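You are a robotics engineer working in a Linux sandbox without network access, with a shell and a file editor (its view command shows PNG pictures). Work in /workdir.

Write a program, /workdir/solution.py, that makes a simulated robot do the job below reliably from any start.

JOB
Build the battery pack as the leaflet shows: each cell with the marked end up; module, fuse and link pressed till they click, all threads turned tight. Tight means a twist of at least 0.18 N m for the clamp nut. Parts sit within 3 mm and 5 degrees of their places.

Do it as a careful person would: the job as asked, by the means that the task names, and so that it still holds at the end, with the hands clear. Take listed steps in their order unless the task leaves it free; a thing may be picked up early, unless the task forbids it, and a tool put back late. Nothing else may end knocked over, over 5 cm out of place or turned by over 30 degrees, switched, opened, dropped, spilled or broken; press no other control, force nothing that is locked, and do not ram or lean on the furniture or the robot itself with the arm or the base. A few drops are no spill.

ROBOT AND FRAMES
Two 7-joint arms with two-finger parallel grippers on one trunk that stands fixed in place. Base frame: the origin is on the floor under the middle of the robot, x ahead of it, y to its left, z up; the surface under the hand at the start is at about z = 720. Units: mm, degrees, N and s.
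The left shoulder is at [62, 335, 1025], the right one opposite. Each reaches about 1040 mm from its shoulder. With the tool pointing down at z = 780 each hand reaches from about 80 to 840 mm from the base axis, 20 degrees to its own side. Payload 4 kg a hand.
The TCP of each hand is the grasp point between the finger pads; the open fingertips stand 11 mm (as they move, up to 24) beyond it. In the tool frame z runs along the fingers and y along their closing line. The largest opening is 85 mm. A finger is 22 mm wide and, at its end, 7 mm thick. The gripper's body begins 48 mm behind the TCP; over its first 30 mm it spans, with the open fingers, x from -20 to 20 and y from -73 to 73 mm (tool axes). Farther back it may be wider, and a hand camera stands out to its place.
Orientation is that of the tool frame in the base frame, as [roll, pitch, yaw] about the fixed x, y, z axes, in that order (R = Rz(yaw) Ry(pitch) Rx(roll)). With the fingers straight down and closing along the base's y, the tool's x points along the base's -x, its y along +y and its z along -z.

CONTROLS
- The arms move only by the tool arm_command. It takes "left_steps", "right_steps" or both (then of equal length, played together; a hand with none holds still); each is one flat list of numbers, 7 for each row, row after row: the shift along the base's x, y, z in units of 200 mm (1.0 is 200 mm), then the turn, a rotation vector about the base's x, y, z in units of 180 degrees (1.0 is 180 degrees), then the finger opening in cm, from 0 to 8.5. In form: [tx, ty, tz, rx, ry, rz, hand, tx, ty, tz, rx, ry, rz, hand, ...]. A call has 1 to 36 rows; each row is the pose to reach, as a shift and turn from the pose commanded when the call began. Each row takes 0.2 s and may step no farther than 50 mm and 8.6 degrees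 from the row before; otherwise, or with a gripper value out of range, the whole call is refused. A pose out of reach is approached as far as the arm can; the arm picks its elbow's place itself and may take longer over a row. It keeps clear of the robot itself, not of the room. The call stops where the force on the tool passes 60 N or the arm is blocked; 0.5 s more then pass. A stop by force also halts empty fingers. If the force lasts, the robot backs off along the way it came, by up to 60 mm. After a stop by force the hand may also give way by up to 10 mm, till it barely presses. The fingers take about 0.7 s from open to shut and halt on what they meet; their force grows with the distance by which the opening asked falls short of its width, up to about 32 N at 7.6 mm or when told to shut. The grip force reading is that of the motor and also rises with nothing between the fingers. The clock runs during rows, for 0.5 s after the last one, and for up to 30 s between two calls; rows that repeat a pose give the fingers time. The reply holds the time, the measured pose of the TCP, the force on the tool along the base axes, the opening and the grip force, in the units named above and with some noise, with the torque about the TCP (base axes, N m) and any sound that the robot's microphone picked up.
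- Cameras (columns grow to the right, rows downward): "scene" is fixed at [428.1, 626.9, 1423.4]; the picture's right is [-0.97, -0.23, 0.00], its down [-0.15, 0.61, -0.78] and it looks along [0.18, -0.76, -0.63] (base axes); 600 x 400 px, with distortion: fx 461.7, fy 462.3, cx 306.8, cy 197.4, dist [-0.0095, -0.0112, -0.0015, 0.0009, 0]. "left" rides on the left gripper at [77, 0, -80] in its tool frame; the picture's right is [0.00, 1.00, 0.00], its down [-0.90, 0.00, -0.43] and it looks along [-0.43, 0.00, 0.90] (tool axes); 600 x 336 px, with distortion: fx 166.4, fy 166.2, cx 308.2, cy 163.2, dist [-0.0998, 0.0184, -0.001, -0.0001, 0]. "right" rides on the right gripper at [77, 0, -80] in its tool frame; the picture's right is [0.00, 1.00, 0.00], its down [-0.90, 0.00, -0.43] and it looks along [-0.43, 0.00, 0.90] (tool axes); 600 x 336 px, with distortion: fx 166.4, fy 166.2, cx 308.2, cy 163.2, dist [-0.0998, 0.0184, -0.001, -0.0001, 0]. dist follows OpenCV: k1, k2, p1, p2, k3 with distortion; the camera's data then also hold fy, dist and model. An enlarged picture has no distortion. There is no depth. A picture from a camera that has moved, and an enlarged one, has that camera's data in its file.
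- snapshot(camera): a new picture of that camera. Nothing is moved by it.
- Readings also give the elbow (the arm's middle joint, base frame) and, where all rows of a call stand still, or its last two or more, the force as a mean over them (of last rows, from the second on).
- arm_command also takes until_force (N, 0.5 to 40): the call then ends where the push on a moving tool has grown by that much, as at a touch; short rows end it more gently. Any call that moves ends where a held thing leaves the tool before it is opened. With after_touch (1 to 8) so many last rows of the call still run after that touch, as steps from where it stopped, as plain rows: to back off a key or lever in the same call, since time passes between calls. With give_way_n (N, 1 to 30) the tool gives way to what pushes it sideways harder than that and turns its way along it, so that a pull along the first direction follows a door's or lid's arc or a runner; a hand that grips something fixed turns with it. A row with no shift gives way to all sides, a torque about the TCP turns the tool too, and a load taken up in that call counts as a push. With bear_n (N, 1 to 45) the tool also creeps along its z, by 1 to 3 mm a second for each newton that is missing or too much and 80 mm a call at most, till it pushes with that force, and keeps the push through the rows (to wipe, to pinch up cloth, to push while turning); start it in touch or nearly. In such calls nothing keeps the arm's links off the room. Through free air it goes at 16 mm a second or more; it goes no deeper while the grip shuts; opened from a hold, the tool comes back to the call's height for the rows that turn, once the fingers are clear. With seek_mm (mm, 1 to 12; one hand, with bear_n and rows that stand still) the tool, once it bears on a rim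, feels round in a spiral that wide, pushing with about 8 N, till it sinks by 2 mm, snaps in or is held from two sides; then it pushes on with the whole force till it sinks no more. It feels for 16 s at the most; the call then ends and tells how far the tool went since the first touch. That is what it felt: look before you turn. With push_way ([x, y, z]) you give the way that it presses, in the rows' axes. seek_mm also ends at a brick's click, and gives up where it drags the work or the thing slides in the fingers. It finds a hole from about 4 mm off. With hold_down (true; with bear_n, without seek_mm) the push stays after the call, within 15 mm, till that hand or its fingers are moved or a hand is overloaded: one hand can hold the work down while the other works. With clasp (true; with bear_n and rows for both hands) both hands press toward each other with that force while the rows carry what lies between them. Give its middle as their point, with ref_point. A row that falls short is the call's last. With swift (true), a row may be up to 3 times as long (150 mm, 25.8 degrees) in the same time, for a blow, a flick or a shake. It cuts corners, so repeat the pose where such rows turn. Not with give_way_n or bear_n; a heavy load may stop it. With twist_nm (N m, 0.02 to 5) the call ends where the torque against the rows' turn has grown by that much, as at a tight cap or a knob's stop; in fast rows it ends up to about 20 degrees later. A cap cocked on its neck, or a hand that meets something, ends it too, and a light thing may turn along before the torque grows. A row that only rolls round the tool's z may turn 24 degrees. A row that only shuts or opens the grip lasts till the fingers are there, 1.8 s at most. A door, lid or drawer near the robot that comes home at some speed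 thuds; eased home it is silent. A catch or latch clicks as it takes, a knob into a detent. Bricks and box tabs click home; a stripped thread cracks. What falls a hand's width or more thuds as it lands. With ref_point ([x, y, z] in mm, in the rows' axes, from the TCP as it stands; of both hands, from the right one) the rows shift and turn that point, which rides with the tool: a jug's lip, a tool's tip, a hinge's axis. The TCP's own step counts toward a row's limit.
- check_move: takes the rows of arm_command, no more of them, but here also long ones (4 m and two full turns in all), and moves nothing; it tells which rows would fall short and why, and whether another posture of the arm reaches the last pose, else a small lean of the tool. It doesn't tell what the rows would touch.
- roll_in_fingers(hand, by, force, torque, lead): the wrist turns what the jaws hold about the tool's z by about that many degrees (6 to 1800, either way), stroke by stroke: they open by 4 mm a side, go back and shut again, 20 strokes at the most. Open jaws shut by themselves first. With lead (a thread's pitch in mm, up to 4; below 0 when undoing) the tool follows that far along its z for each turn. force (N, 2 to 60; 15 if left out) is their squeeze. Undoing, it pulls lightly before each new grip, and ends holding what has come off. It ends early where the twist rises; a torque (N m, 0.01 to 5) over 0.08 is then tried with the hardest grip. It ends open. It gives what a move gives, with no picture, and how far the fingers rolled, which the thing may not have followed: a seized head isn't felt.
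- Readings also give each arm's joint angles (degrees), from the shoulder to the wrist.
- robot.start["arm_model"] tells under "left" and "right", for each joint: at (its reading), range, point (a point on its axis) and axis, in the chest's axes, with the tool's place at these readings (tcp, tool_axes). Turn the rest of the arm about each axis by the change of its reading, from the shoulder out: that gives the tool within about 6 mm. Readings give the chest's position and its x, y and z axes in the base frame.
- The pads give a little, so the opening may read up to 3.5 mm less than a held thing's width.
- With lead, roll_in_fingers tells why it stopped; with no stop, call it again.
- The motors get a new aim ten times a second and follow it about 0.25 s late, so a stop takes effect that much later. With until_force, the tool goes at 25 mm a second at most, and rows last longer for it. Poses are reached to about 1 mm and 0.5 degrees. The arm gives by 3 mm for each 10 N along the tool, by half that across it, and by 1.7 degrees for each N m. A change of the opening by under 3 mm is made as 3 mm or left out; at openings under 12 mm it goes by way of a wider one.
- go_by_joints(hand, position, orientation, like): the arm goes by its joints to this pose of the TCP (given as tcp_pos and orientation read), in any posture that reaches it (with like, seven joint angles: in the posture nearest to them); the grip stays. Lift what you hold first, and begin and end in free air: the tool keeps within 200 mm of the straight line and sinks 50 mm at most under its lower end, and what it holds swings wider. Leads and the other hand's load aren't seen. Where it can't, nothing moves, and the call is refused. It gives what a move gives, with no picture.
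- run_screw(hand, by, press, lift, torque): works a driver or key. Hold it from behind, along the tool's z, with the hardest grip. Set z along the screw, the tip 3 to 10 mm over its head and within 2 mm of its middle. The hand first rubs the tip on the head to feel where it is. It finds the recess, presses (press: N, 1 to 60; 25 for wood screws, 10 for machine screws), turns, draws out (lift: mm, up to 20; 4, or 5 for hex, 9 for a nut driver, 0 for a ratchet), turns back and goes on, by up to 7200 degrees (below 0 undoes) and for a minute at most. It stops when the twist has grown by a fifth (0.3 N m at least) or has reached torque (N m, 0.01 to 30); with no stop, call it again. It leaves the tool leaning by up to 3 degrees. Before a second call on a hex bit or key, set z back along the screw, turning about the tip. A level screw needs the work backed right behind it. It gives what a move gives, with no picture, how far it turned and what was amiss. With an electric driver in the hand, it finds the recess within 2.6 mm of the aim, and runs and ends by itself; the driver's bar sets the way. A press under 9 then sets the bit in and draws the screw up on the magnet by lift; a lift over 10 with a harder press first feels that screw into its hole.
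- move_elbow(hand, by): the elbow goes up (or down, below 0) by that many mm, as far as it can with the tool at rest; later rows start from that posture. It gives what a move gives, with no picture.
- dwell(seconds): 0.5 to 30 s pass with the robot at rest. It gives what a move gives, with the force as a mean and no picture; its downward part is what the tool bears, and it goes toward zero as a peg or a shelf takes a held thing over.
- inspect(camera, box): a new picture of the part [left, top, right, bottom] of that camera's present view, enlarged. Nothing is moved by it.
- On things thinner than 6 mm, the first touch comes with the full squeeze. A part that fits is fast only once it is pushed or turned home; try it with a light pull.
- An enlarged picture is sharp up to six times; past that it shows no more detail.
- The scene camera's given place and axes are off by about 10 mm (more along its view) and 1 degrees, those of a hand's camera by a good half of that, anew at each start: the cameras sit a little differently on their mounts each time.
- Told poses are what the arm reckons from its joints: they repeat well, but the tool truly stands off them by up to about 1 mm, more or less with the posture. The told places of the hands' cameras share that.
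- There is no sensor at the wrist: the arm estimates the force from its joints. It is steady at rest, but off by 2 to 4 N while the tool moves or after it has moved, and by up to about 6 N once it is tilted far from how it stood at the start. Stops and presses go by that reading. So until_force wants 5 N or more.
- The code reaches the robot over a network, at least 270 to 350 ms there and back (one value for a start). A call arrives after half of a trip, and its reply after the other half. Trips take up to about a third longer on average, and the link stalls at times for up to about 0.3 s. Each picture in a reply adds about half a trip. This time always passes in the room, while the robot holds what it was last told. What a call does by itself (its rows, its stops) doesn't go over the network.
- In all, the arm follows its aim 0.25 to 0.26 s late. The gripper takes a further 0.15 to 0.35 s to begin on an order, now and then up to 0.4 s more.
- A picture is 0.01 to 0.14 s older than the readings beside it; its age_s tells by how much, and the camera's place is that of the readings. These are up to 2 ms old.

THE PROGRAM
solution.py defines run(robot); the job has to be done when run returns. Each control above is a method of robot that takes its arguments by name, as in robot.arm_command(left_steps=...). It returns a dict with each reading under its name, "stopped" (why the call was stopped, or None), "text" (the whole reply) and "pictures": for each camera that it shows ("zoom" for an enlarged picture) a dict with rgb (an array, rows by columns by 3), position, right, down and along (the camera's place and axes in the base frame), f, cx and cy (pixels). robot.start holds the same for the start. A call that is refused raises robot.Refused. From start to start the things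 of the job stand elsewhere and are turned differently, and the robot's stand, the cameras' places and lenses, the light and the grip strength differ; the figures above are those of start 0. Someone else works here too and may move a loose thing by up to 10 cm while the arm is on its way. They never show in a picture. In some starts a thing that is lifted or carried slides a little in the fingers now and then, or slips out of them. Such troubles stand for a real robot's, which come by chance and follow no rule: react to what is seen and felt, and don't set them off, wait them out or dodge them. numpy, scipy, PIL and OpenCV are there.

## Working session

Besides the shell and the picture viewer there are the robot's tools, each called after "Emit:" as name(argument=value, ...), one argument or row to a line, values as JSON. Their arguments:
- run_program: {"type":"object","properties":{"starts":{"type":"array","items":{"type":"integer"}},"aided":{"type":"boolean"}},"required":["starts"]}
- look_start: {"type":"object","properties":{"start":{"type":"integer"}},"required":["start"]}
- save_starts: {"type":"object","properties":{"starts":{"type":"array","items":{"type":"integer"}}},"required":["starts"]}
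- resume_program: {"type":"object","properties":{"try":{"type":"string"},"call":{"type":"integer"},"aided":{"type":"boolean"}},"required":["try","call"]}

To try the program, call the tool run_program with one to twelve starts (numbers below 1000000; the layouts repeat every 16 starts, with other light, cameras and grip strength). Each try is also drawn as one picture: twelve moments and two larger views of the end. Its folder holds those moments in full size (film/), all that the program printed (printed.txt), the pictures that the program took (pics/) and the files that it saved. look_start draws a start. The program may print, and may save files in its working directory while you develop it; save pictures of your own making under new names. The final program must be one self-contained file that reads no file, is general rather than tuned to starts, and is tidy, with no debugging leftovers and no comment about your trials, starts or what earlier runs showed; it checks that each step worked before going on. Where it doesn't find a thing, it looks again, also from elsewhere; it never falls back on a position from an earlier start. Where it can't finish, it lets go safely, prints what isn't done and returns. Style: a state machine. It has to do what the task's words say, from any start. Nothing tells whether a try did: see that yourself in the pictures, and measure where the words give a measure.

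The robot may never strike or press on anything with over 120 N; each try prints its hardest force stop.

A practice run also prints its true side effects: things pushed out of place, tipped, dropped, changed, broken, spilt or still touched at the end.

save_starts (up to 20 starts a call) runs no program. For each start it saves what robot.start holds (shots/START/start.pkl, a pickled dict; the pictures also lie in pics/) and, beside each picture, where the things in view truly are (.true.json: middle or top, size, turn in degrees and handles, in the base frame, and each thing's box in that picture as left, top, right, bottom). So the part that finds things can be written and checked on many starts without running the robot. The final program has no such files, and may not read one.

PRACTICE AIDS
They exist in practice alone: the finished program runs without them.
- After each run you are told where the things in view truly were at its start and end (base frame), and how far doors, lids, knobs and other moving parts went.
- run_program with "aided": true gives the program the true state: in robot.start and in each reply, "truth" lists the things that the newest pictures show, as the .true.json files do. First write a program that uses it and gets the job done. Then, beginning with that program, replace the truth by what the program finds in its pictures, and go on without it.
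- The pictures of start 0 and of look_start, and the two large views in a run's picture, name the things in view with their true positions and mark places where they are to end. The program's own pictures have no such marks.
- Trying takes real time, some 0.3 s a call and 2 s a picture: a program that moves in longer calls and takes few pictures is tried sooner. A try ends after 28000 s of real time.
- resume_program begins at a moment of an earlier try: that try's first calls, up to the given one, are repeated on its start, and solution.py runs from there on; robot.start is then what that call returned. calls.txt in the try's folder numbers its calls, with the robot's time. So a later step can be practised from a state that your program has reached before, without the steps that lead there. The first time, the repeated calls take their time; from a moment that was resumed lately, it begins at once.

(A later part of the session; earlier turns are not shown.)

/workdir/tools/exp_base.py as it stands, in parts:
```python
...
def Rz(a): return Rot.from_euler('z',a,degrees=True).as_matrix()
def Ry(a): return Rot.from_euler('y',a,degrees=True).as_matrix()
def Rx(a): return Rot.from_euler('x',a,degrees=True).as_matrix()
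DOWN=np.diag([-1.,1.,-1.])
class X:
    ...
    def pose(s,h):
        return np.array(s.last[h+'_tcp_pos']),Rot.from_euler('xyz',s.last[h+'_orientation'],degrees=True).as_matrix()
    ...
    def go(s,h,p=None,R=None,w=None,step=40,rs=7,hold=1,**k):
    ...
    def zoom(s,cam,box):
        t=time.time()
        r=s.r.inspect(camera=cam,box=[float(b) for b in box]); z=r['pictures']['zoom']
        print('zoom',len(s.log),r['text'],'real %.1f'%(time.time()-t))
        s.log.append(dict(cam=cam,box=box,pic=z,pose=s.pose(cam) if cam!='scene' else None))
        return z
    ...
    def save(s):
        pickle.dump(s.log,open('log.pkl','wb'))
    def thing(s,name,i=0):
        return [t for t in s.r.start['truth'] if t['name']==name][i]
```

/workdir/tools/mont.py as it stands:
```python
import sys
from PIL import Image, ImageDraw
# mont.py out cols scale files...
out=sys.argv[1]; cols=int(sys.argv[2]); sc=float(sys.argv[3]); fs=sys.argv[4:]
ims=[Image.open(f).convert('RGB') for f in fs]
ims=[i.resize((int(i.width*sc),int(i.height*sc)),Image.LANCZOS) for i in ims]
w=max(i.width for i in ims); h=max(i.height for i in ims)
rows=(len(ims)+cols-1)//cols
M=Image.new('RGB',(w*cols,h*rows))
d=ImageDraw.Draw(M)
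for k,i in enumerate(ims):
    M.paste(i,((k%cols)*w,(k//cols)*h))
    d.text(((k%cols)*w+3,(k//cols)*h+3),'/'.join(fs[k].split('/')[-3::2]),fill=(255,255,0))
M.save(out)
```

```bash
cd /workdir; head -c 2500 runs/003_start0/printed.txt; ls runs/003_start0 runs/003_start0/pics | tr '\n' ' '; cat runs/003_start0/calls.txt | head -8 | cut -c1-300; z=(runs/003_start0/pics/*zoom.png); python3 tools/mont.py v/a.png 2 1.3 ${z[@]:0:8};  python3 tools/mont.py v/b.png 2 1.3 ${z[@]:8}
```

```text
/workdir/runs/003_start0 True
every row is in reach
left hand would fall short: row 4, 5, 6 (row 4: joint 4 at its end (1 is at the shoulder); short by 23.0 mm and 0.0 degrees; no clear posture reaches the last pose from here; it does with the tool turned by [-21.0, -21.0, 0.0] degrees about the base axes)
go left [ 450  300 1050] err [-0.3  0.8 -0.4] rot 0.1 F [-0.3, 0.9, -0.2] w 85.2 None t 2.7 [] real 1.4
time_s: 2.7
left_tcp_pos: [449.7, 300.8, 1049.6]
left_orientation: [-179.9, 0.1, -180.0]
left_force: [-0.3, 0.9, -0.2]
left_wrist_torque: [-0.19, -0.04, 0.01]
left_width: 85.2
left_grasp_force: 0.0
left_joint angles: [-9.9, 12.7, -17.5, 92.0, 3.8, 75.7, 171.9]
left_elbow: [148.2, 350.8, 1435.9]
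right_tcp_pos: [482.0, -251.2, 1041.1]
right_orientation: [-180.0, 0.1, 180.0]
right_force: [-0.5, 0.5, 0.6]
right_wrist_torque: [-0.05, -0.06, -0.03]
right_width: 85.2
right_grasp_force: 0.1
right_joint angles: [-31.9, 33.2, -71.6, 85.4, 31.5, 83.9, 139.9]
right_elbow: [245.9, -457.0, 1380.0]
left joints allow a turn about the tool's z of: [0.0, -360.0]
chest position: [-0.0, 0.1, 1024.8]
chest axes: [[1.0, 0.0, 0.0], [0.0, 1.0, 0.0], [0.0, 0.0, 1.0]]
dict_keys(['stopped', 'text', 'time_s', 'left_tcp_pos', 'left_orientation', 'left_force', 'left_wrist_torque', 'left_width', 'left_grasp_force', 'left_joint angles', 'left_elbow', 'right_tcp_pos', 'right_orientation', 'right_force', 'right_wrist_torque', 'right_width', 'right_grasp_force', 'right_joint angles', 'right_elbow', "left joints allow a turn about the tool's z of", 'chest position', 'chest axes', 'truth', 'pictures'])
go right [ 737. -100.  850.] err [ 0.2 -0.2 -0.6] rot 0.1 F [0.5, -0.9, 0.0] w 85.2 None t 5.8 [] real 1.9
zoom 0 2.79 times; it has an f, cx and cy of its own real 0.6
zoom 1 5.68 times; it has an f, cx and cy of its own real 0.6
zoom 2 1.56 times; it has an f, cx and cy of its own real 0.6
go right [ 737. -170.  850.] err [-0.2  0.1  0.7] rot 0.1 F [-0.9, -0.7, 0.5] w 85.2 None t 10.2 [] real 1.0
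zoom 3 2.79 times; it has an f, cx and cy of its own real 0.5
zoom 4 5.68 times; it has an f, cx and cy of its own real 0.5
go right [737. -30. 850.] err [-0.7  0.1 -0.7] rot 0.3 F [0.1, 0.0, 0.4] w 85.2 None t 14.1 [] real 1.3
zoom 5 2.79 times; it has an f, cx and cy of its own real 0.6
zoom 6 5.68 times; it has an f, cx and cy of its own real 0.5
go right [ 707. -100.  850.] err [ 0.8 -0.2  0.8] rot 0.2 F [-1.7, -0.5, -0.6] w 85.2 None t 17.6 [] real 1.2
go right [ 655. -100.  800.] err [-0.8 runs/003_start0: calls.txt film film.png log.pkl pics printed.txt solution.py  runs/003_start0/pics: 000_left.json 000_left.png 000_right.json 000_right.png 000_scene.json 000_scene.png 006_right.json 006_right.png 007_zoom.json 007_zoom.png 008_right.json 008_right.png 009_zoom.json 009_zoom.png 010_right.json 010_right.png 011_zoom.json 011_zoom.png 013_right.json 013_right.png 014_zoom.json 014_zoom.png 016_right.json 016_right.png 017_zoom.json 017_zoom.png 019_right.json 019_right.png 020_zoom.json 020_zoom.png 021_right.json 021_right.png 022_zoom.json 022_zoom.png 026_right.json 026_right.png 027_zoom.json 027_zoom.png 030_right.json 030_right.png 031_zoom.json 031_zoom.png 033_right.json 033_right.png 034_zoom.json 034_zoom.png 037_right.json 037_right.png 038_zoom.json 038_zoom.png 040_right.json 040_right.png 041_zoom.json 041_zoom.png 044_right.json 044_right.png 045_zoom.json 045_zoom.png 1 0.2 s check_move
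2 0.5 s check_move
3 2.7 s arm_command
4 5.8 s arm_command
5 6.1 s snapshot
6 6.6 s inspect
7 7.1 s snapshot
8 7.6 s inspect
```

View /workdir/v/a.png

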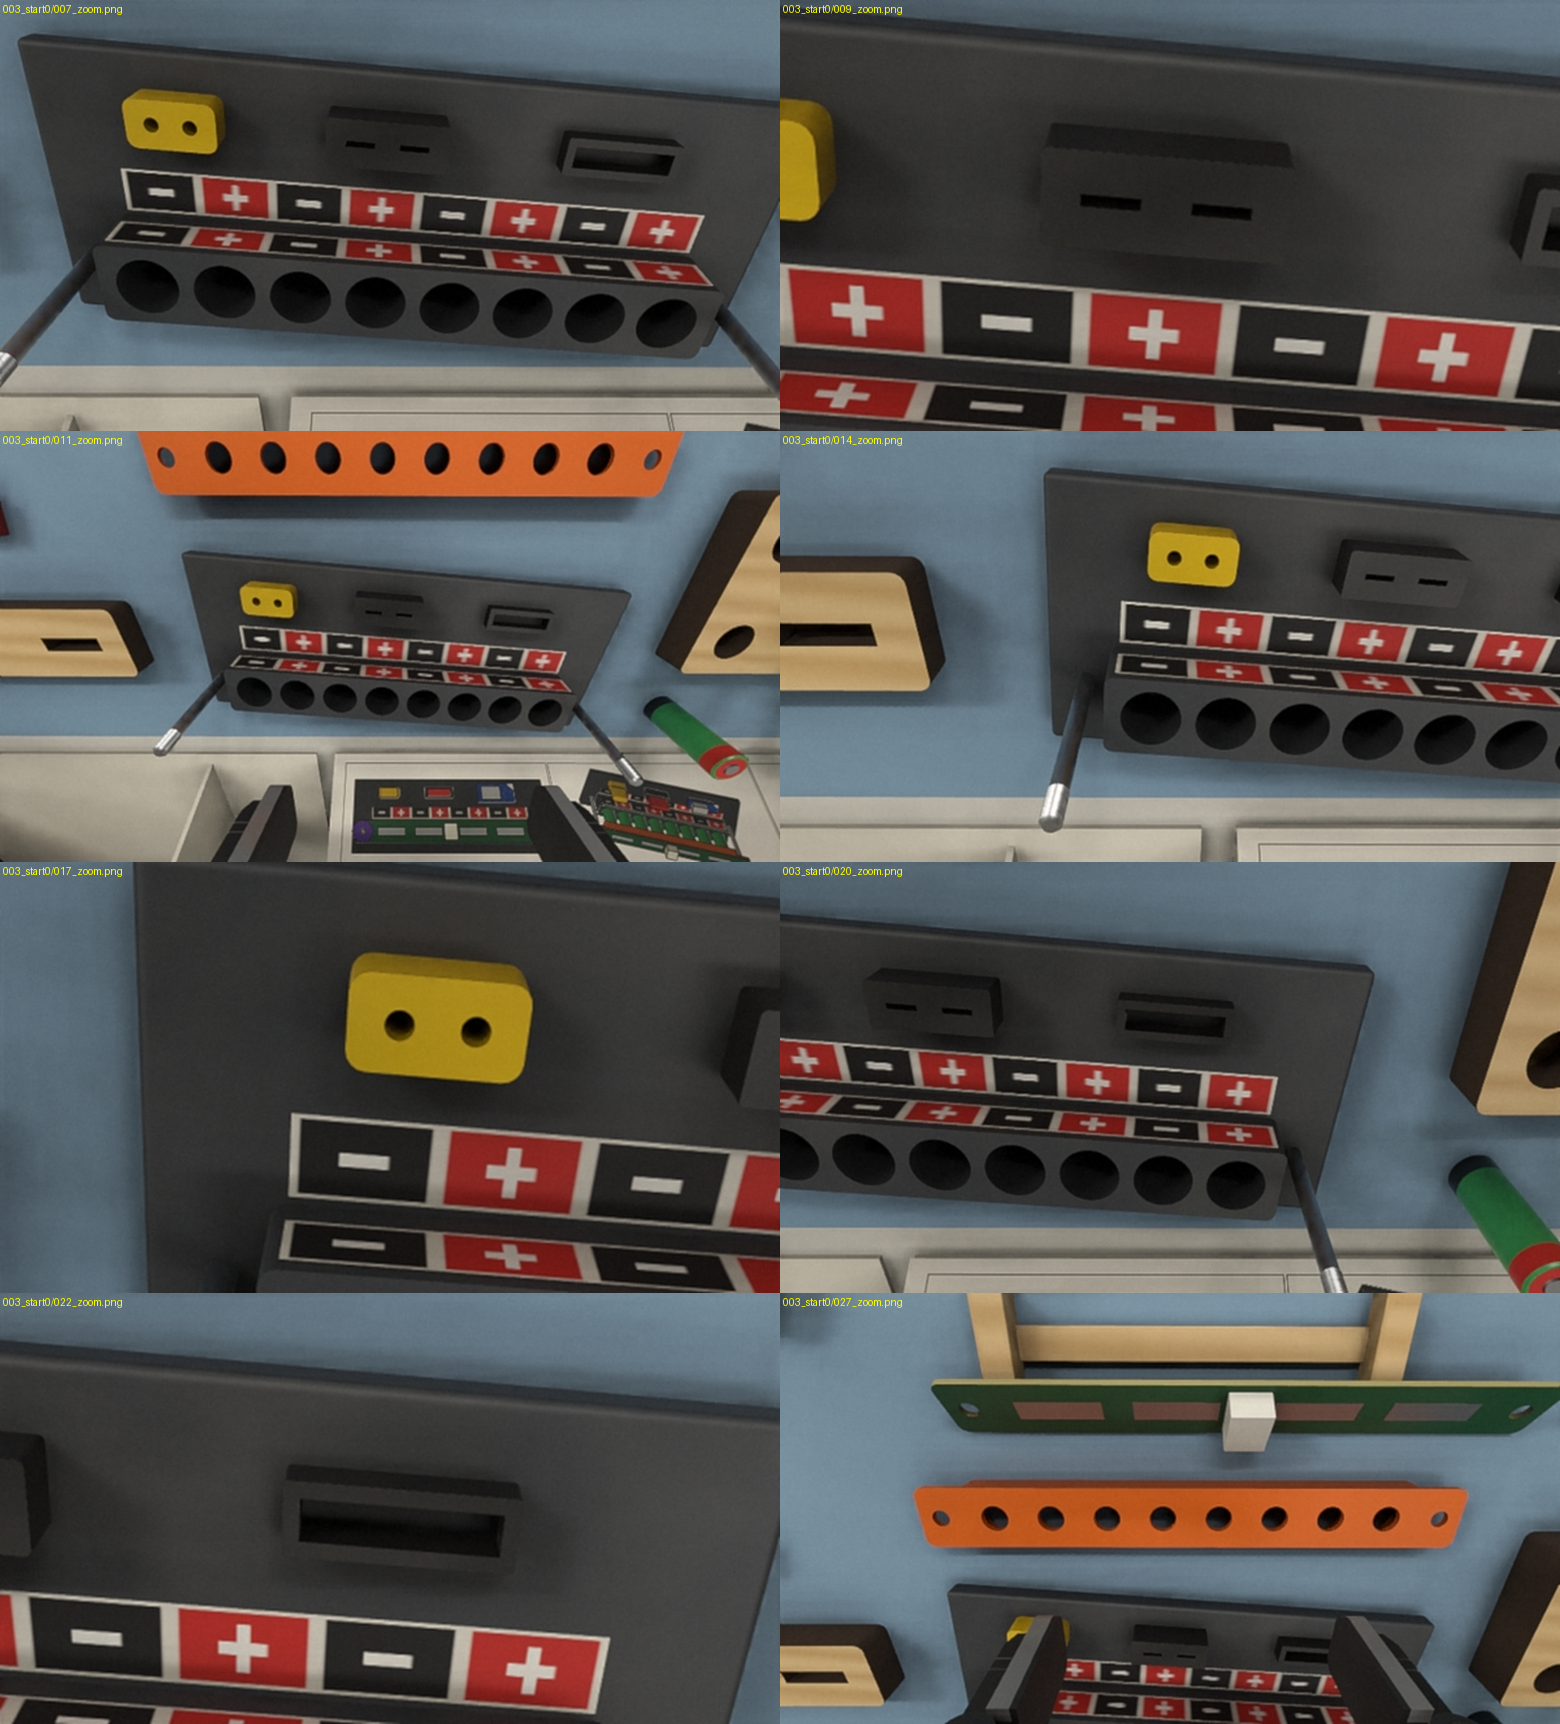

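View /workdir/v/b.png

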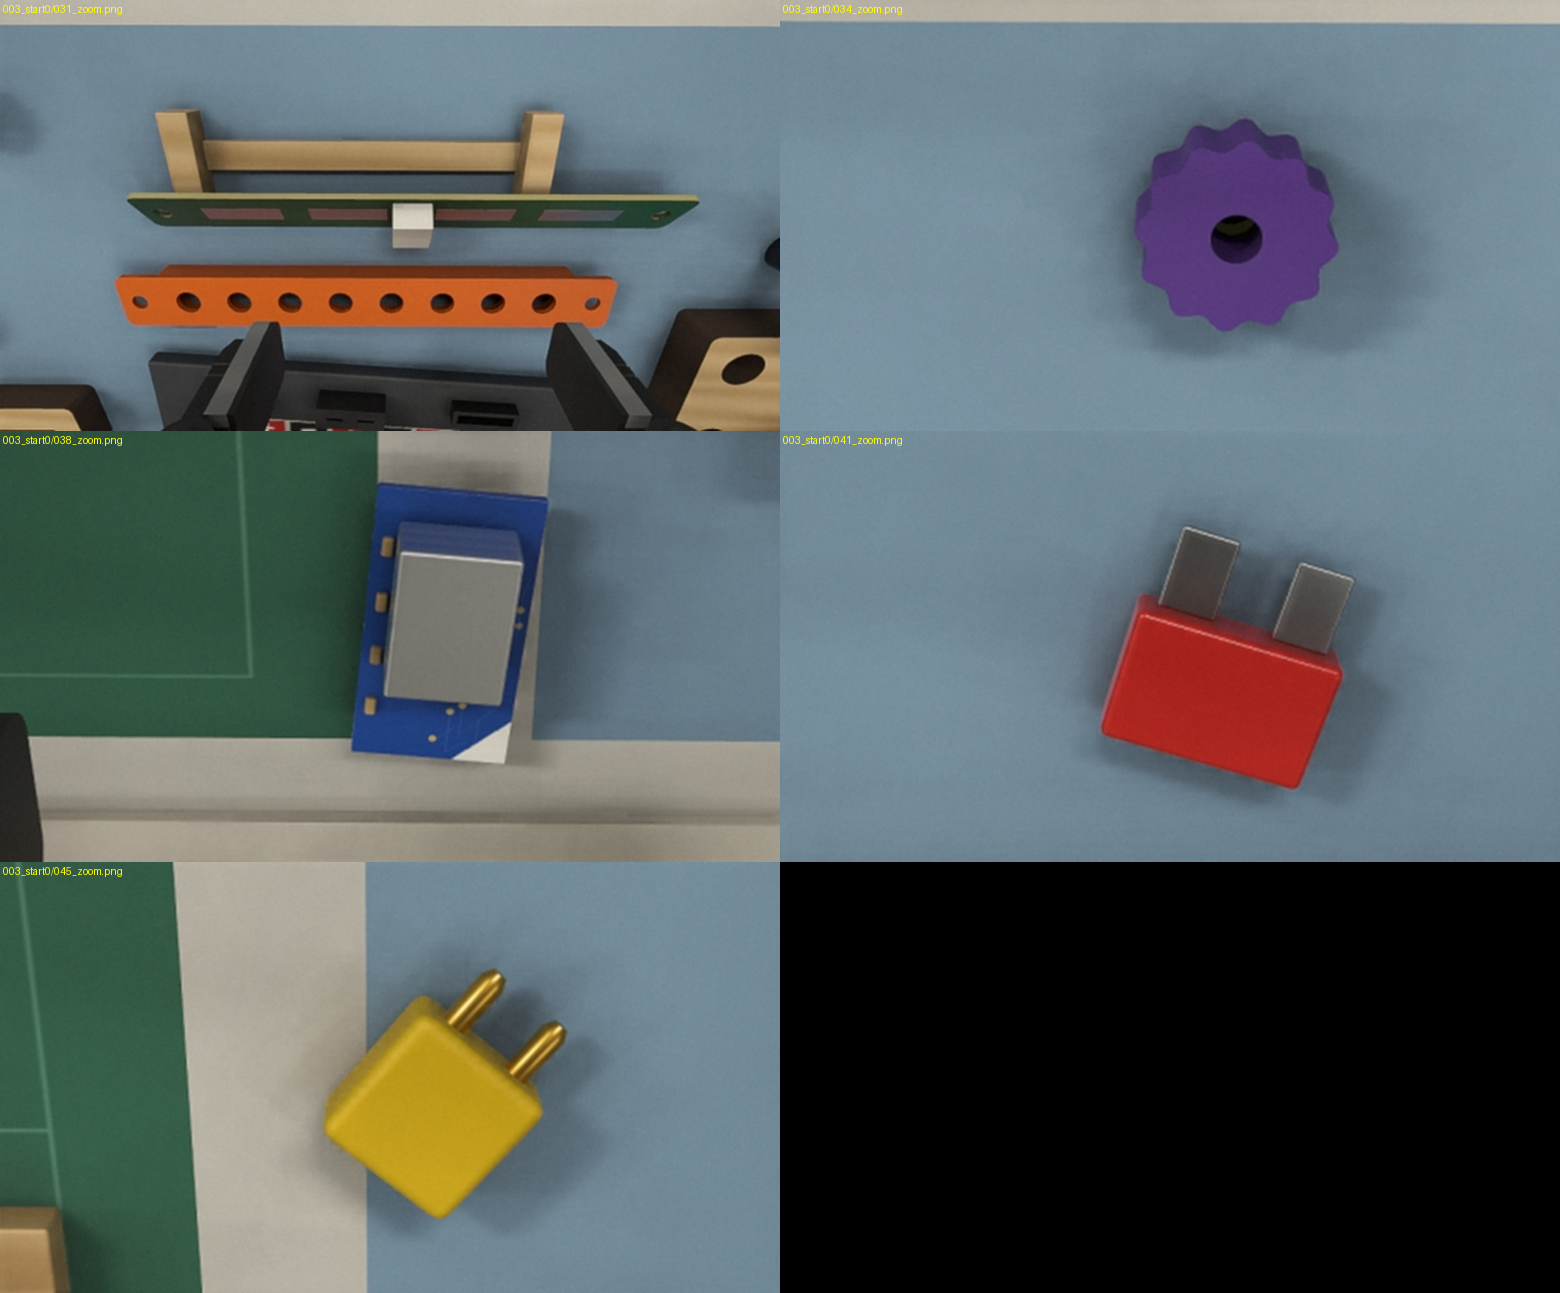

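```bash
cd /workdir; cat >> tools/exp_base.py <<'E'
    def cam(s,h):
        p,R=s.pose(h)
        return p+R@np.array([77,0,-80.]),R@np.array([[0,1,0],[-.903,0,-.43],[-.43,0,.903]]).T
    def zat(s,h,P,k):
        o,C=s.cam(h); d=C.T@(np.array(P)-o); x,y=d[:2]/d[2]
        r2=x*x+y*y; g=1-.1*r2+.018*r2*r2
        u=308+166*x*g; v=163+166*y*g
        u=np.clip(u,300/k,600-300/k); v=np.clip(v,168/k,336-168/k)
        return s.zoom(h,[u-300/k,v-168/k,u+300/k,v+168/k])
    def view(s,h,P,R,dist,k,off=0):
        # camera at dist from P, P at angle off below the picture centre
        d=R@Ry(-off)@np.array([-.43,0,.903])
        p=np.array(P)-dist*d-R@np.array([77,0,-80.])
        s.go(h,p,R); return s.zat(h,P,k)
E
cat > /tmp/e.py <<'E'
def run(robot):
    x=X(robot)
    x.go('left',[450,350,1050],DOWN)
    c=np.array(x.thing('pack cradle')['centre']); c[2]=735
    for yaw,tilt,roll,d in ((0,-10,0,210),(35,-10,0,210),(-35,-10,0,210),(0,-30,0,230),(0,5,0,230),(0,-10,-20,220),(0,-10,20,220),(60,-20,0,230),(0,-10,0,300)):
        x.view('right',c,Rz(yaw)@Rx(roll)@Ry(tilt)@DOWN,d,2.4)
    # leaflet
    x.go('right',[650,-80,900],Ry(-30)@DOWN)
    x.zat('right',[825,-75,760],5); x.zat('right',[850,-70,800],4); x.zat('right',[850,-70,830],1.2)
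    # side views
    for n,i in (('cell clamp',0),('contact strip',0),('clamp nut',1),('guard module',0),('pack fuse',0),('arming link',0)):
        t=x.thing(n,i)['centre']
        R=Ry(-50)@DOWN
        if n=='guard module': R=Rz(-20)@R
        x.go('right',np.array(t)+[-120,0,130],R)
        x.go('right',np.array(t)+[-120,0,80],R)
        x.zat('right',t,6 if n[:2] not in('ce','co') else 2.5)
        x.go('right',np.array(t)+[-120,0,130],R)
    x.save()
E
cat tools/exp_base.py /tmp/e.py > solution.py
```

```text
(no output)
```

Emit:
run_program(
  starts=[0],
  aided=true,
)

```text
start 0: the program ran to its end; ended at 65 s after 47 calls; force stops 0; side effects: none; picture: runs/004_start0/film.png
truly, at the start (base frame, mm): pack cradle middle [727.0, -100.0, 765.0], turned -95.0 degrees; pack cell middle [618.0, 236.0, 752.0], turned 120.0 degrees; pack cell middle [771.0, 178.0, 752.0], turned -130.0 degrees; pack cell middle [546.0, 215.0, 752.0], turned -146.0 degrees; pack cell middle [715.0, 173.0, 758.0], turned -90.0 degrees; pack cell middle [613.0, 99.0, 752.0], turned 98.0 degrees; pack cell middle [715.0, 127.0, 758.0], turned -90.0 degrees; pack cell middle [588.0, 152.0, 752.0], turned -79.0 degrees; pack cell middle [772.0, 80.0, 752.0], turned 18.0 degrees; cell clamp middle [635.0, -100.0, 726.0], turned -90.0 degrees; contact strip middle [593.0, -80.0, 733.0], turned 90.0 degrees; clamp nut middle [545.0, -262.0, 727.0], turned -126.0 degrees; clamp nut middle [649.0, -423.0, 727.0], turned -107.0 degrees; guard module middle [774.0, -475.0, 729.0], turned 175.0 degrees; pack fuse middle [648.0, -316.0, 724.0], turned 73.0 degrees; arming link middle [578.0, -448.0, 726.0], turned 50.0 degrees
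truly, at the end (base frame, mm): pack cradle middle [727.0, -100.0, 765.0], turned -95.0 degrees; pack cell middle [618.0, 236.0, 752.0], turned 120.0 degrees; pack cell middle [771.0, 178.0, 752.0], turned -130.0 degrees; pack cell middle [546.0, 215.0, 752.0], turned -146.0 degrees; pack cell middle [715.0, 173.0, 758.0], turned -90.0 degrees; pack cell middle [613.0, 99.0, 752.0], turned 98.0 degrees; pack cell middle [715.0, 127.0, 758.0], turned -90.0 degrees; pack cell middle [588.0, 152.0, 752.0], turned -79.0 degrees; pack cell middle [772.0, 80.0, 752.0], turned 18.0 degrees; cell clamp middle [635.0, -100.0, 726.0], turned -90.0 degrees; contact strip middle [593.0, -80.0, 733.0], turned 90.0 degrees; clamp nut middle [545.0, -262.0, 727.0], turned -126.0 degrees; clamp nut middle [649.0, -423.0, 727.0], turned -107.0 degrees; guard module middle [774.0, -475.0, 729.0], turned 175.0 degrees; pack fuse middle [648.0, -316.0, 724.0], turned 73.0 degrees; arming link middle [578.0, -448.0, 726.0], turned 50.0 degrees
es; it has an f, cx and cy of its own real 0.5
zoom 10 3.78 times; it has an f, cx and cy of its own real 0.6
zoom 11 1.04 times; it has an f, cx and cy of its own real 0.8
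go right [ 515. -100.  856.] err [-0.3 -0.3 -0.2] rot 0.2 F [1.6, -1.9, 1.8] w 85.2 None t 35.7 [] real 1.4
go right [ 515. -100.  806.] err [-0.2 -0.1  0.2] rot 0.2 F [1.1, -1.1, 1.8] w 85.2 None t 37.1 [] real 1.2
zoom 12 2.30 times; it has an f, cx and cy of its own real 0.6
go right [ 515. -100.  856.] err [0.9 0.1 0.4] rot 0.1 F [1.0, -2.0, 2.6] w 85.2 None t 39.1 [] real 1.0
go right [473. -80. 863.] err [-0.6 -0.7  0.3] rot 0.1 F [1.0, -0.3, 1.4] w 85.2 None t 40.5 [] real 0.9
go right [473. -80. 813.] err [ 0.   0.7 -1.2] rot 0.1 F [1.6, -0.8, 0.6] w 85.2 None t 42.0 [] real 0.9
zoom 13 2.30 times; it has an f, cx and cy of its own real 0.7
go right [473. -80. 863.] err [ 0.2 -0.7  0.7] rot 0.1 F [3.2, -2.2, 1.7] w 85.2 None t 43.9 [] real 1.0
go right [ 529. -423.  857.] err [-32.5 210.3   4.1] rot 0.1 F [1.1, -0.5, 2.0] w 85.2 None t 46.5 [] real 1.9
go right [ 529. -423.  807.] err [-30.7 205.3  53. ] rot 0.3 F [0.3, -0.8, 0.4] w 85.2 None t 47.6 [] real 0.8
zoom 14 5.12 times; it has an f, cx and cy of its own real 0.7
go right [ 529. -423.  857.] err [-27.1 194.5   3.1] rot 0.7 F [0.6, -2.1, 1.2] w 85.2 None t 49.1 [] real 0.8
go right [ 654. -475.  859.] err [ 0.2 -0.1 -0.2] rot 0.2 F [0.3, 0.1, 1.3] w 85.2 None t 51.9 [] real 1.7
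go right [ 654. -475.  809.] err [-0.2  1.2 -0.5] rot 0.3 F [1.7, 0.1, 2.0] w 85.2 None t 53.3 [] real 0.9
zoom 15 5.77 times; it has an f, cx and cy of its own real 0.7
go right [ 654. -475.  859.] err [ 0.  -0.4  1.5] rot 0.1 F [0.7, -1.3, 1.0] w 85.2 None t 55.3 [] real 1.0
go right [ 528. -316.  854.] err [ 1.5  0.1 -0.4] rot 0.3 F [1.4, 0.0, 0.1] w 85.2 None t 57.8 [] real 1.5
go right [ 528. -316.  804.] err [ 1.7 -0.1 49.7] rot 0.3 F [1.4, 0.0, 0.1] w 85.2 None t 58.8 [] real 0.7
zoom 16 5.74 times; it has an f, cx and cy of its own real 0.7
go right [ 528. -316.  854.] err [ 1.6 -0.1 -0.3] rot 0.3 F [1.7, -0.3, -0.7] w 85.2 None t 60.7 [] real 0.9
go right [ 458. -448.  856.] err [ 70.7 131.1  -2.3] rot 0.3 F [1.7, -0.1, -1.0] w 85.2 None t 61.9 [] real 0.7
go right [ 458. -448.  806.] err [ 70.6 127.7  46.7] rot 0.5 F [1.5, -0.5, -0.9] w 85.2 None t 63.0 [] real 0.6
zoom 17 5.00 times; it has an f, cx and cy of its own real 0.5
go right [ 458. -448.  856.] err [ 69.7 123.9  -2.1] rot 0.6 F [0.4, -1.1, 0.6] w 85.2 None t 64.5 [] real 0.7
```

```bash
cd /workdir; d=$(ls -d runs/* | tail -1); grep ^go $d/printed.txt | cut -c1-110; z=($d/pics/*zoom.png); python3 tools/mont.py v/a.png 3 1 ${z[@]:0:12};  python3 tools/mont.py v/b.png 2 1.2 ${z[@]:12}
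```

```text
go left [ 450  350 1050] err [-0.1  0.4 -0.2] rot 0.1 F [0.0, 0.5, -0.1] w 85.2 None t 2.4 [] real 1.6
go right [ 694.9 -100.   840.7] err [0.  0.  0.1] rot 0.2 F [1.2, -1.4, -2.4] w 85.2 None t 5.4 [] real 2.0
go right [ 700.7 -118.4  840.7] err [-0.6  0.2 -0.6] rot 0.2 F [0.7, 0.9, -1.5] w 85.2 None t 8.3 [] real 1.6
go right [700.7 -81.6 840.7] err [ 0.5 -0.7  0.6] rot 0.4 F [0.3, -0.4, -1.3] w 85.2 None t 12.0 [] real 2.3
go right [ 644.2 -100.   834.6] err [0.5 0.4 0.1] rot 0.3 F [-0.2, -1.3, -0.9] w 85.2 None t 14.8 [] real 1.6
go right [ 716.3 -100.   864.1] err [-1.4 -0.7 -0.4] rot 0.3 F [-0.1, -0.1, -1.2] w 85.2 None t 18.7 [] real 2
go right [689.1 -61.1 841.9] err [0.8 0.5 0.5] rot 0.2 F [-1.2, -0.7, -0.4] w 85.2 None t 21.1 [] real 1.4
go right [ 689.1 -138.9  841.9] err [-0.3  0.1  0.5] rot 0.3 F [0.9, -0.2, 0.8] w 85.2 None t 23.9 [] real 1.5
go right [ 694.9 -155.6  847.5] err [-1.1  3.5 -2.4] rot 13.9 F [0.9, -0.7, -1.8] w 85.2 None t 27.2 [] real 2
go right [ 642.6 -100.   914. ] err [-0.1  0.1  0.5] rot 0.4 F [-0.7, -0.9, 0.7] w 85.2 None t 30.1 [] real 1.
go right [650 -80 900] err [ 0.1  0.4 -0.2] rot 0.5 F [1.1, -0.1, 0.1] w 85.2 None t 32.3 [] real 1.2
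go right [ 515. -100.  856.] err [-0.3 -0.3 -0.2] rot 0.2 F [1.6, -1.9, 1.8] w 85.2 None t 35.7 [] real 1.4
go right [ 515. -100.  806.] err [-0.2 -0.1  0.2] rot 0.2 F [1.1, -1.1, 1.8] w 85.2 None t 37.1 [] real 1.2
go right [ 515. -100.  856.] err [0.9 0.1 0.4] rot 0.1 F [1.0, -2.0, 2.6] w 85.2 None t 39.1 [] real 1.0
go right [473. -80. 863.] err [-0.6 -0.7  0.3] rot 0.1 F [1.0, -0.3, 1.4] w 85.2 None t 40.5 [] real 0.9
go right [473. -80. 813.] err [ 0.   0.7 -1.2] rot 0.1 F [1.6, -0.8, 0.6] w 85.2 None t 42.0 [] real 0.9
go right [473. -80. 863.] err [ 0.2 -0.7  0.7] rot 0.1 F [3.2, -2.2, 1.7] w 85.2 None t 43.9 [] real 1.0
go right [ 529. -423.  857.] err [-32.5 210.3   4.1] rot 0.1 F [1.1, -0.5, 2.0] w 85.2 None t 46.5 [] real 1.9
go right [ 529. -423.  807.] err [-30.7 205.3  53. ] rot 0.3 F [0.3, -0.8, 0.4] w 85.2 None t 47.6 [] real 0.8
go right [ 529. -423.  857.] err [-27.1 194.5   3.1] rot 0.7 F [0.6, -2.1, 1.2] w 85.2 None t 49.1 [] real 0.8
go right [ 654. -475.  859.] err [ 0.2 -0.1 -0.2] rot 0.2 F [0.3, 0.1, 1.3] w 85.2 None t 51.9 [] real 1.7
go right [ 654. -475.  809.] err [-0.2  1.2 -0.5] rot 0.3 F [1.7, 0.1, 2.0] w 85.2 None t 53.3 [] real 0.9
go right [ 654. -475.  859.] err [ 0.  -0.4  1.5] rot 0.1 F [0.7, -1.3, 1.0] w 85.2 None t 55.3 [] real 1.0
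go right [ 528. -316.  854.] err [ 1.5  0.1 -0.4] rot 0.3 F [1.4, 0.0, 0.1] w 85.2 None t 57.8 [] real 1.5
go right [ 528. -316.  804.] err [ 1.7 -0.1 49.7] rot 0.3 F [1.4, 0.0, 0.1] w 85.2 None t 58.8 [] real 0.7
go right [ 528. -316.  854.] err [ 1.6 -0.1 -0.3] rot 0.3 F [1.7, -0.3, -0.7] w 85.2 None t 60.7 [] real 0.9
go right [ 458. -448.  856.] err [ 70.7 131.1  -2.3] rot 0.3 F [1.7, -0.1, -1.0] w 85.2 None t 61.9 [] real 0.
go right [ 458. -448.  806.] err [ 70.6 127.7  46.7] rot 0.5 F [1.5, -0.5, -0.9] w 85.2 None t 63.0 [] real 0.
go right [ 458. -448.  856.] err [ 69.7 123.9  -2.1] rot 0.6 F [0.4, -1.1, 0.6] w 85.2 None t 64.5 [] real 0.7
```

View /workdir/v/a.png

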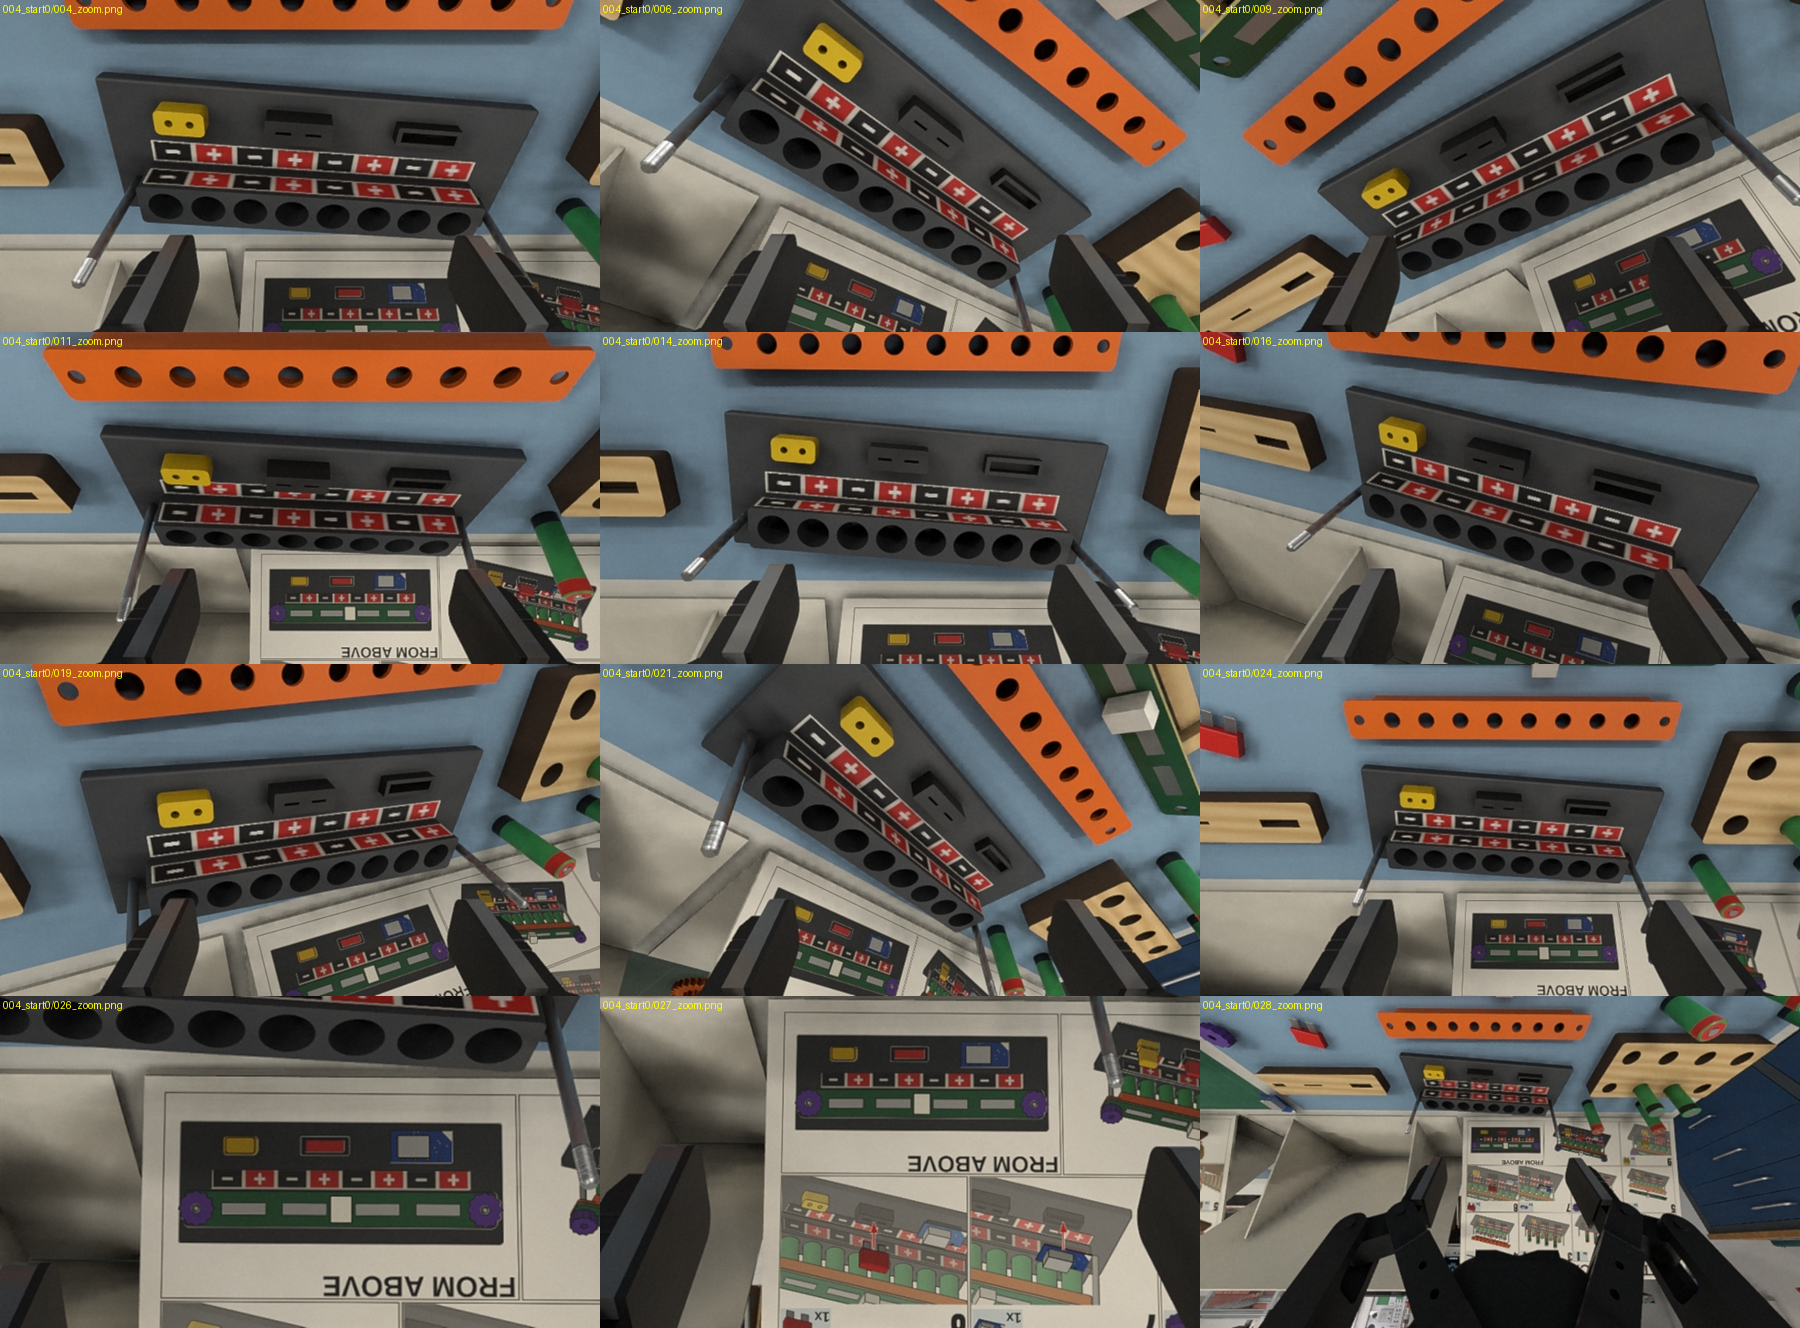

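View /workdir/v/b.png

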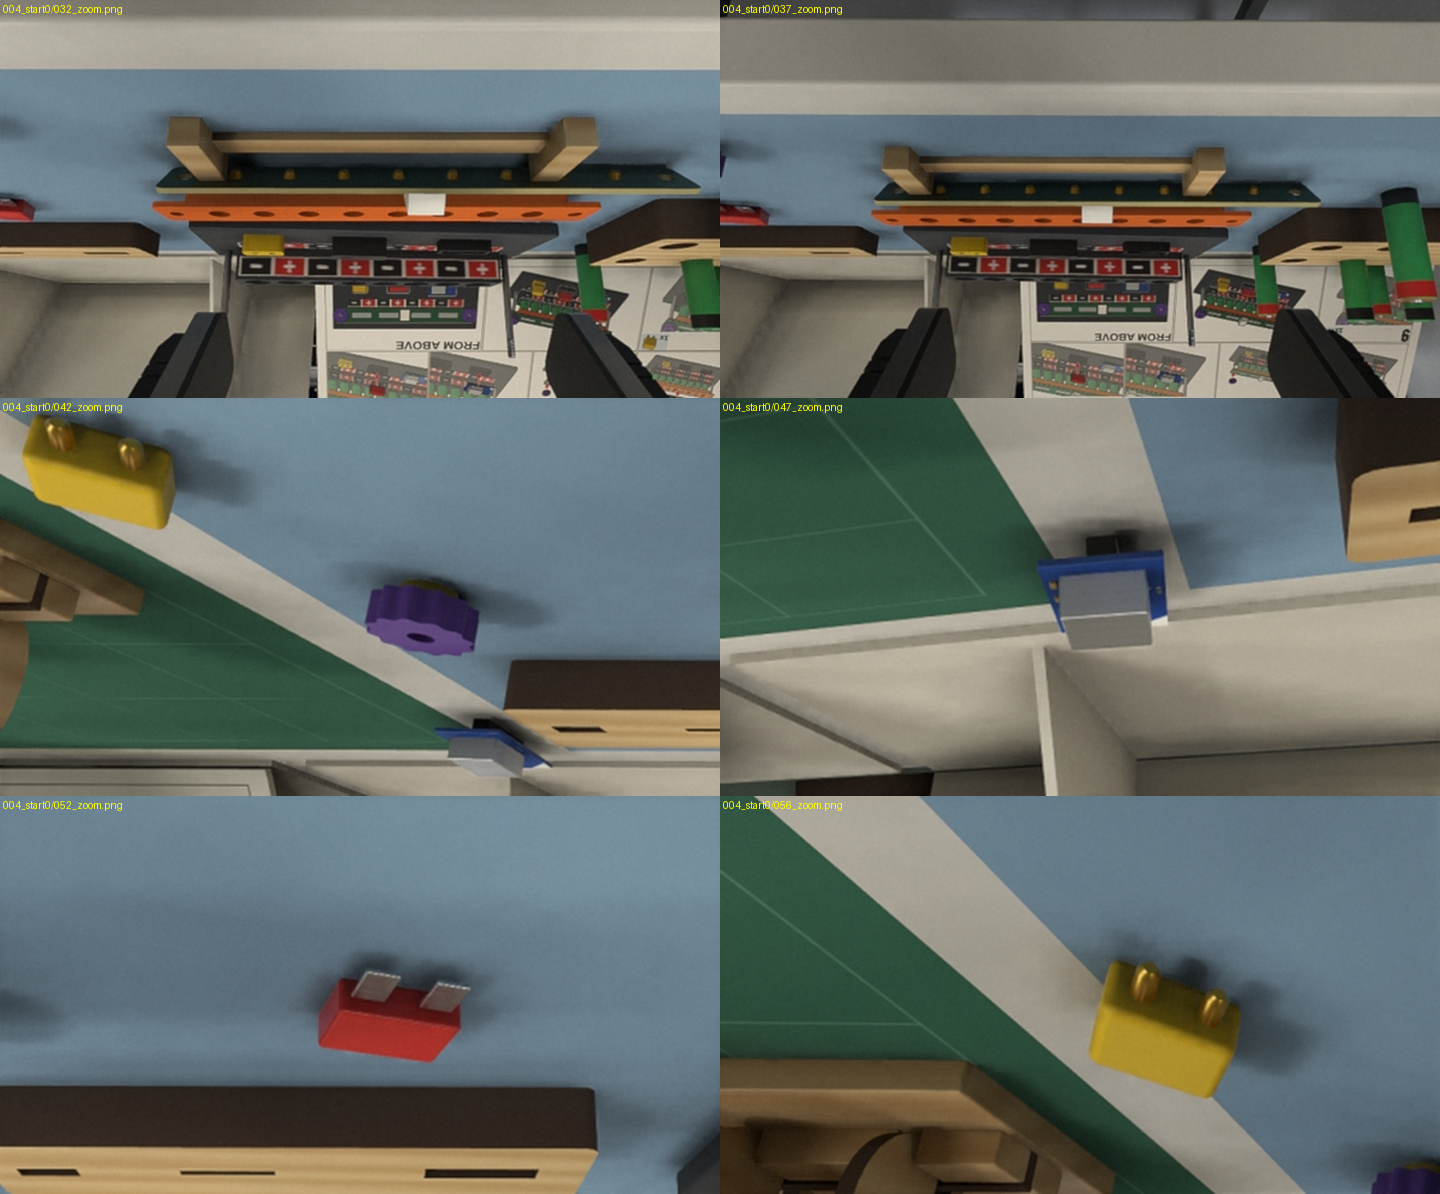

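```bash
cd /workdir; cat > tools/geo.py <<'E'
import numpy as np, cv2, pickle
from scipy.spatial.transform import Rotation as Rot
from scipy.optimize import least_squares
from PIL import Image, ImageDraw
def Rz(a): return Rot.from_euler('z',a,degrees=True).as_matrix()
class Cam:
    def __init__(s,pic,corr=np.zeros(6)):
        s.pic=pic; s.rgb=pic['rgb']; s.f=pic['f']; s.cx=pic['cx']; s.cy=pic['cy']
        C=np.array([pic['right'],pic['down'],pic['along']]).T
        U,_,V=np.linalg.svd(C); C=U@V
        s.o=np.array(pic['position'])+C@corr[:3]; s.C=C@Rot.from_rotvec(corr[3:6],degrees=True).as_matrix()
        if len(corr)>6: s.f=s.f*(1+corr[6])
    def proj(s,P):
        d=(np.asarray(P,float)-s.o)@s.C
        return np.stack([s.cx+s.f*d[...,0]/d[...,2],s.cy+s.f*d[...,1]/d[...,2]],-1)
    def ray(s,uv):
        uv=np.asarray(uv,float)
        d=np.stack([(uv[...,0]-s.cx)/s.f,(uv[...,1]-s.cy)/s.f,np.ones(uv.shape[:-1])],-1)@s.C.T
        return d/np.linalg.norm(d,axis=-1,keepdims=True)
    def rect(s,o,a,b,ar,br,res):
        A,B=np.meshgrid(np.arange(ar[0],ar[1],res),np.arange(br[0],br[1],res))
        uv=s.proj(np.array(o)+A[...,None]*np.array(a)+B[...,None]*np.array(b)).astype(np.float32)
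        return cv2.remap(s.rgb,uv[...,0],uv[...,1],cv2.INTER_CUBIC)
def grid(im,ar,br,res,step=10,lab=True):
    I=Image.fromarray(im); d=ImageDraw.Draw(I,'RGBA')
    for a in np.arange(np.ceil(ar[0]/step)*step,ar[1],step):
        x=(a-ar[0])/res; d.line([(x,0),(x,I.height)],fill=(0,255,255,70)); d.text((x+1,0),'%g'%a,fill=(255,255,0))
    for b in np.arange(np.ceil(br[0]/step)*step,br[1],step):
        y=(b-br[0])/res; d.line([(0,y),(I.width,y)],fill=(0,255,255,70)); d.text((0,y+1),'%g'%b,fill=(255,255,0))
    return np.array(I)
E
cat > /tmp/a.py <<'E'
import sys; sys.path.insert(0,'tools')
from geo import *
L=pickle.load(open('runs/004_start0/log.pkl','rb'))
R=Rz(-5); o=np.array([727,-100,728.])
ims=[]
for i in (0,1,2,4):
    c=Cam(L[i]['pic']); ar=(-130,130); br=(-50,50)
    ims.append(grid(c.rect(o,R[:,1],R[:,0],ar,br,.33),ar,br,.33))
Image.fromarray(np.vstack([np.hstack(ims[:2]),np.hstack(ims[2:])])).save('v/a.png')
for l in L[:4]:
    p,Rt=l['pose']; c=Cam(l['pic']); print(Rt.T@(c.o-p), (Rt.T@c.C)[:,2], c.f,c.cx,c.cy,c.rgb.shape,l['box'])
E
python3 /tmp/a.py
```

```text
[ 7.71837153e+01  4.67368054e-03 -7.94093450e+01] [-4.29087933e-01  7.46978659e-04  9.03262414e-01] 365.5 299.7 166.0 (332, 600, 3) [np.float64(183.19557371504652), np.float64(92.9110627534586), np.float64(433.1955737150465), np.float64(232.9110627534586)]
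[ 76.49982389   0.16072249 -79.44709631] [-4.29535432e-01  2.66094116e-04  9.03049966e-01] 365.5 301.4 165.1 (332, 600, 3) [np.float64(182.6490353887611), np.float64(93.32773119314072), np.float64(432.6490353887611), np.float64(233.32773119314072)]
[ 77.36076977   0.1860511  -78.91924154] [-0.42882654  0.00104215  0.90338625] 365.5 300.6 167.2 (332, 600, 3) [np.float64(182.86745231381474), np.float64(92.44648457662322), np.float64(432.86745231381474), np.float64(232.44648457662322)]
[ 77.48010604   1.0135971  -79.09567491] [-0.42822688 -0.00119989  0.90367046] 365.5 300.8 167.5 (332, 600, 3) [np.float64(182.81457403622926), np.float64(92.2800762964533), np.float64(432.81457403622926), np.float64(232.2800762964533)]
```

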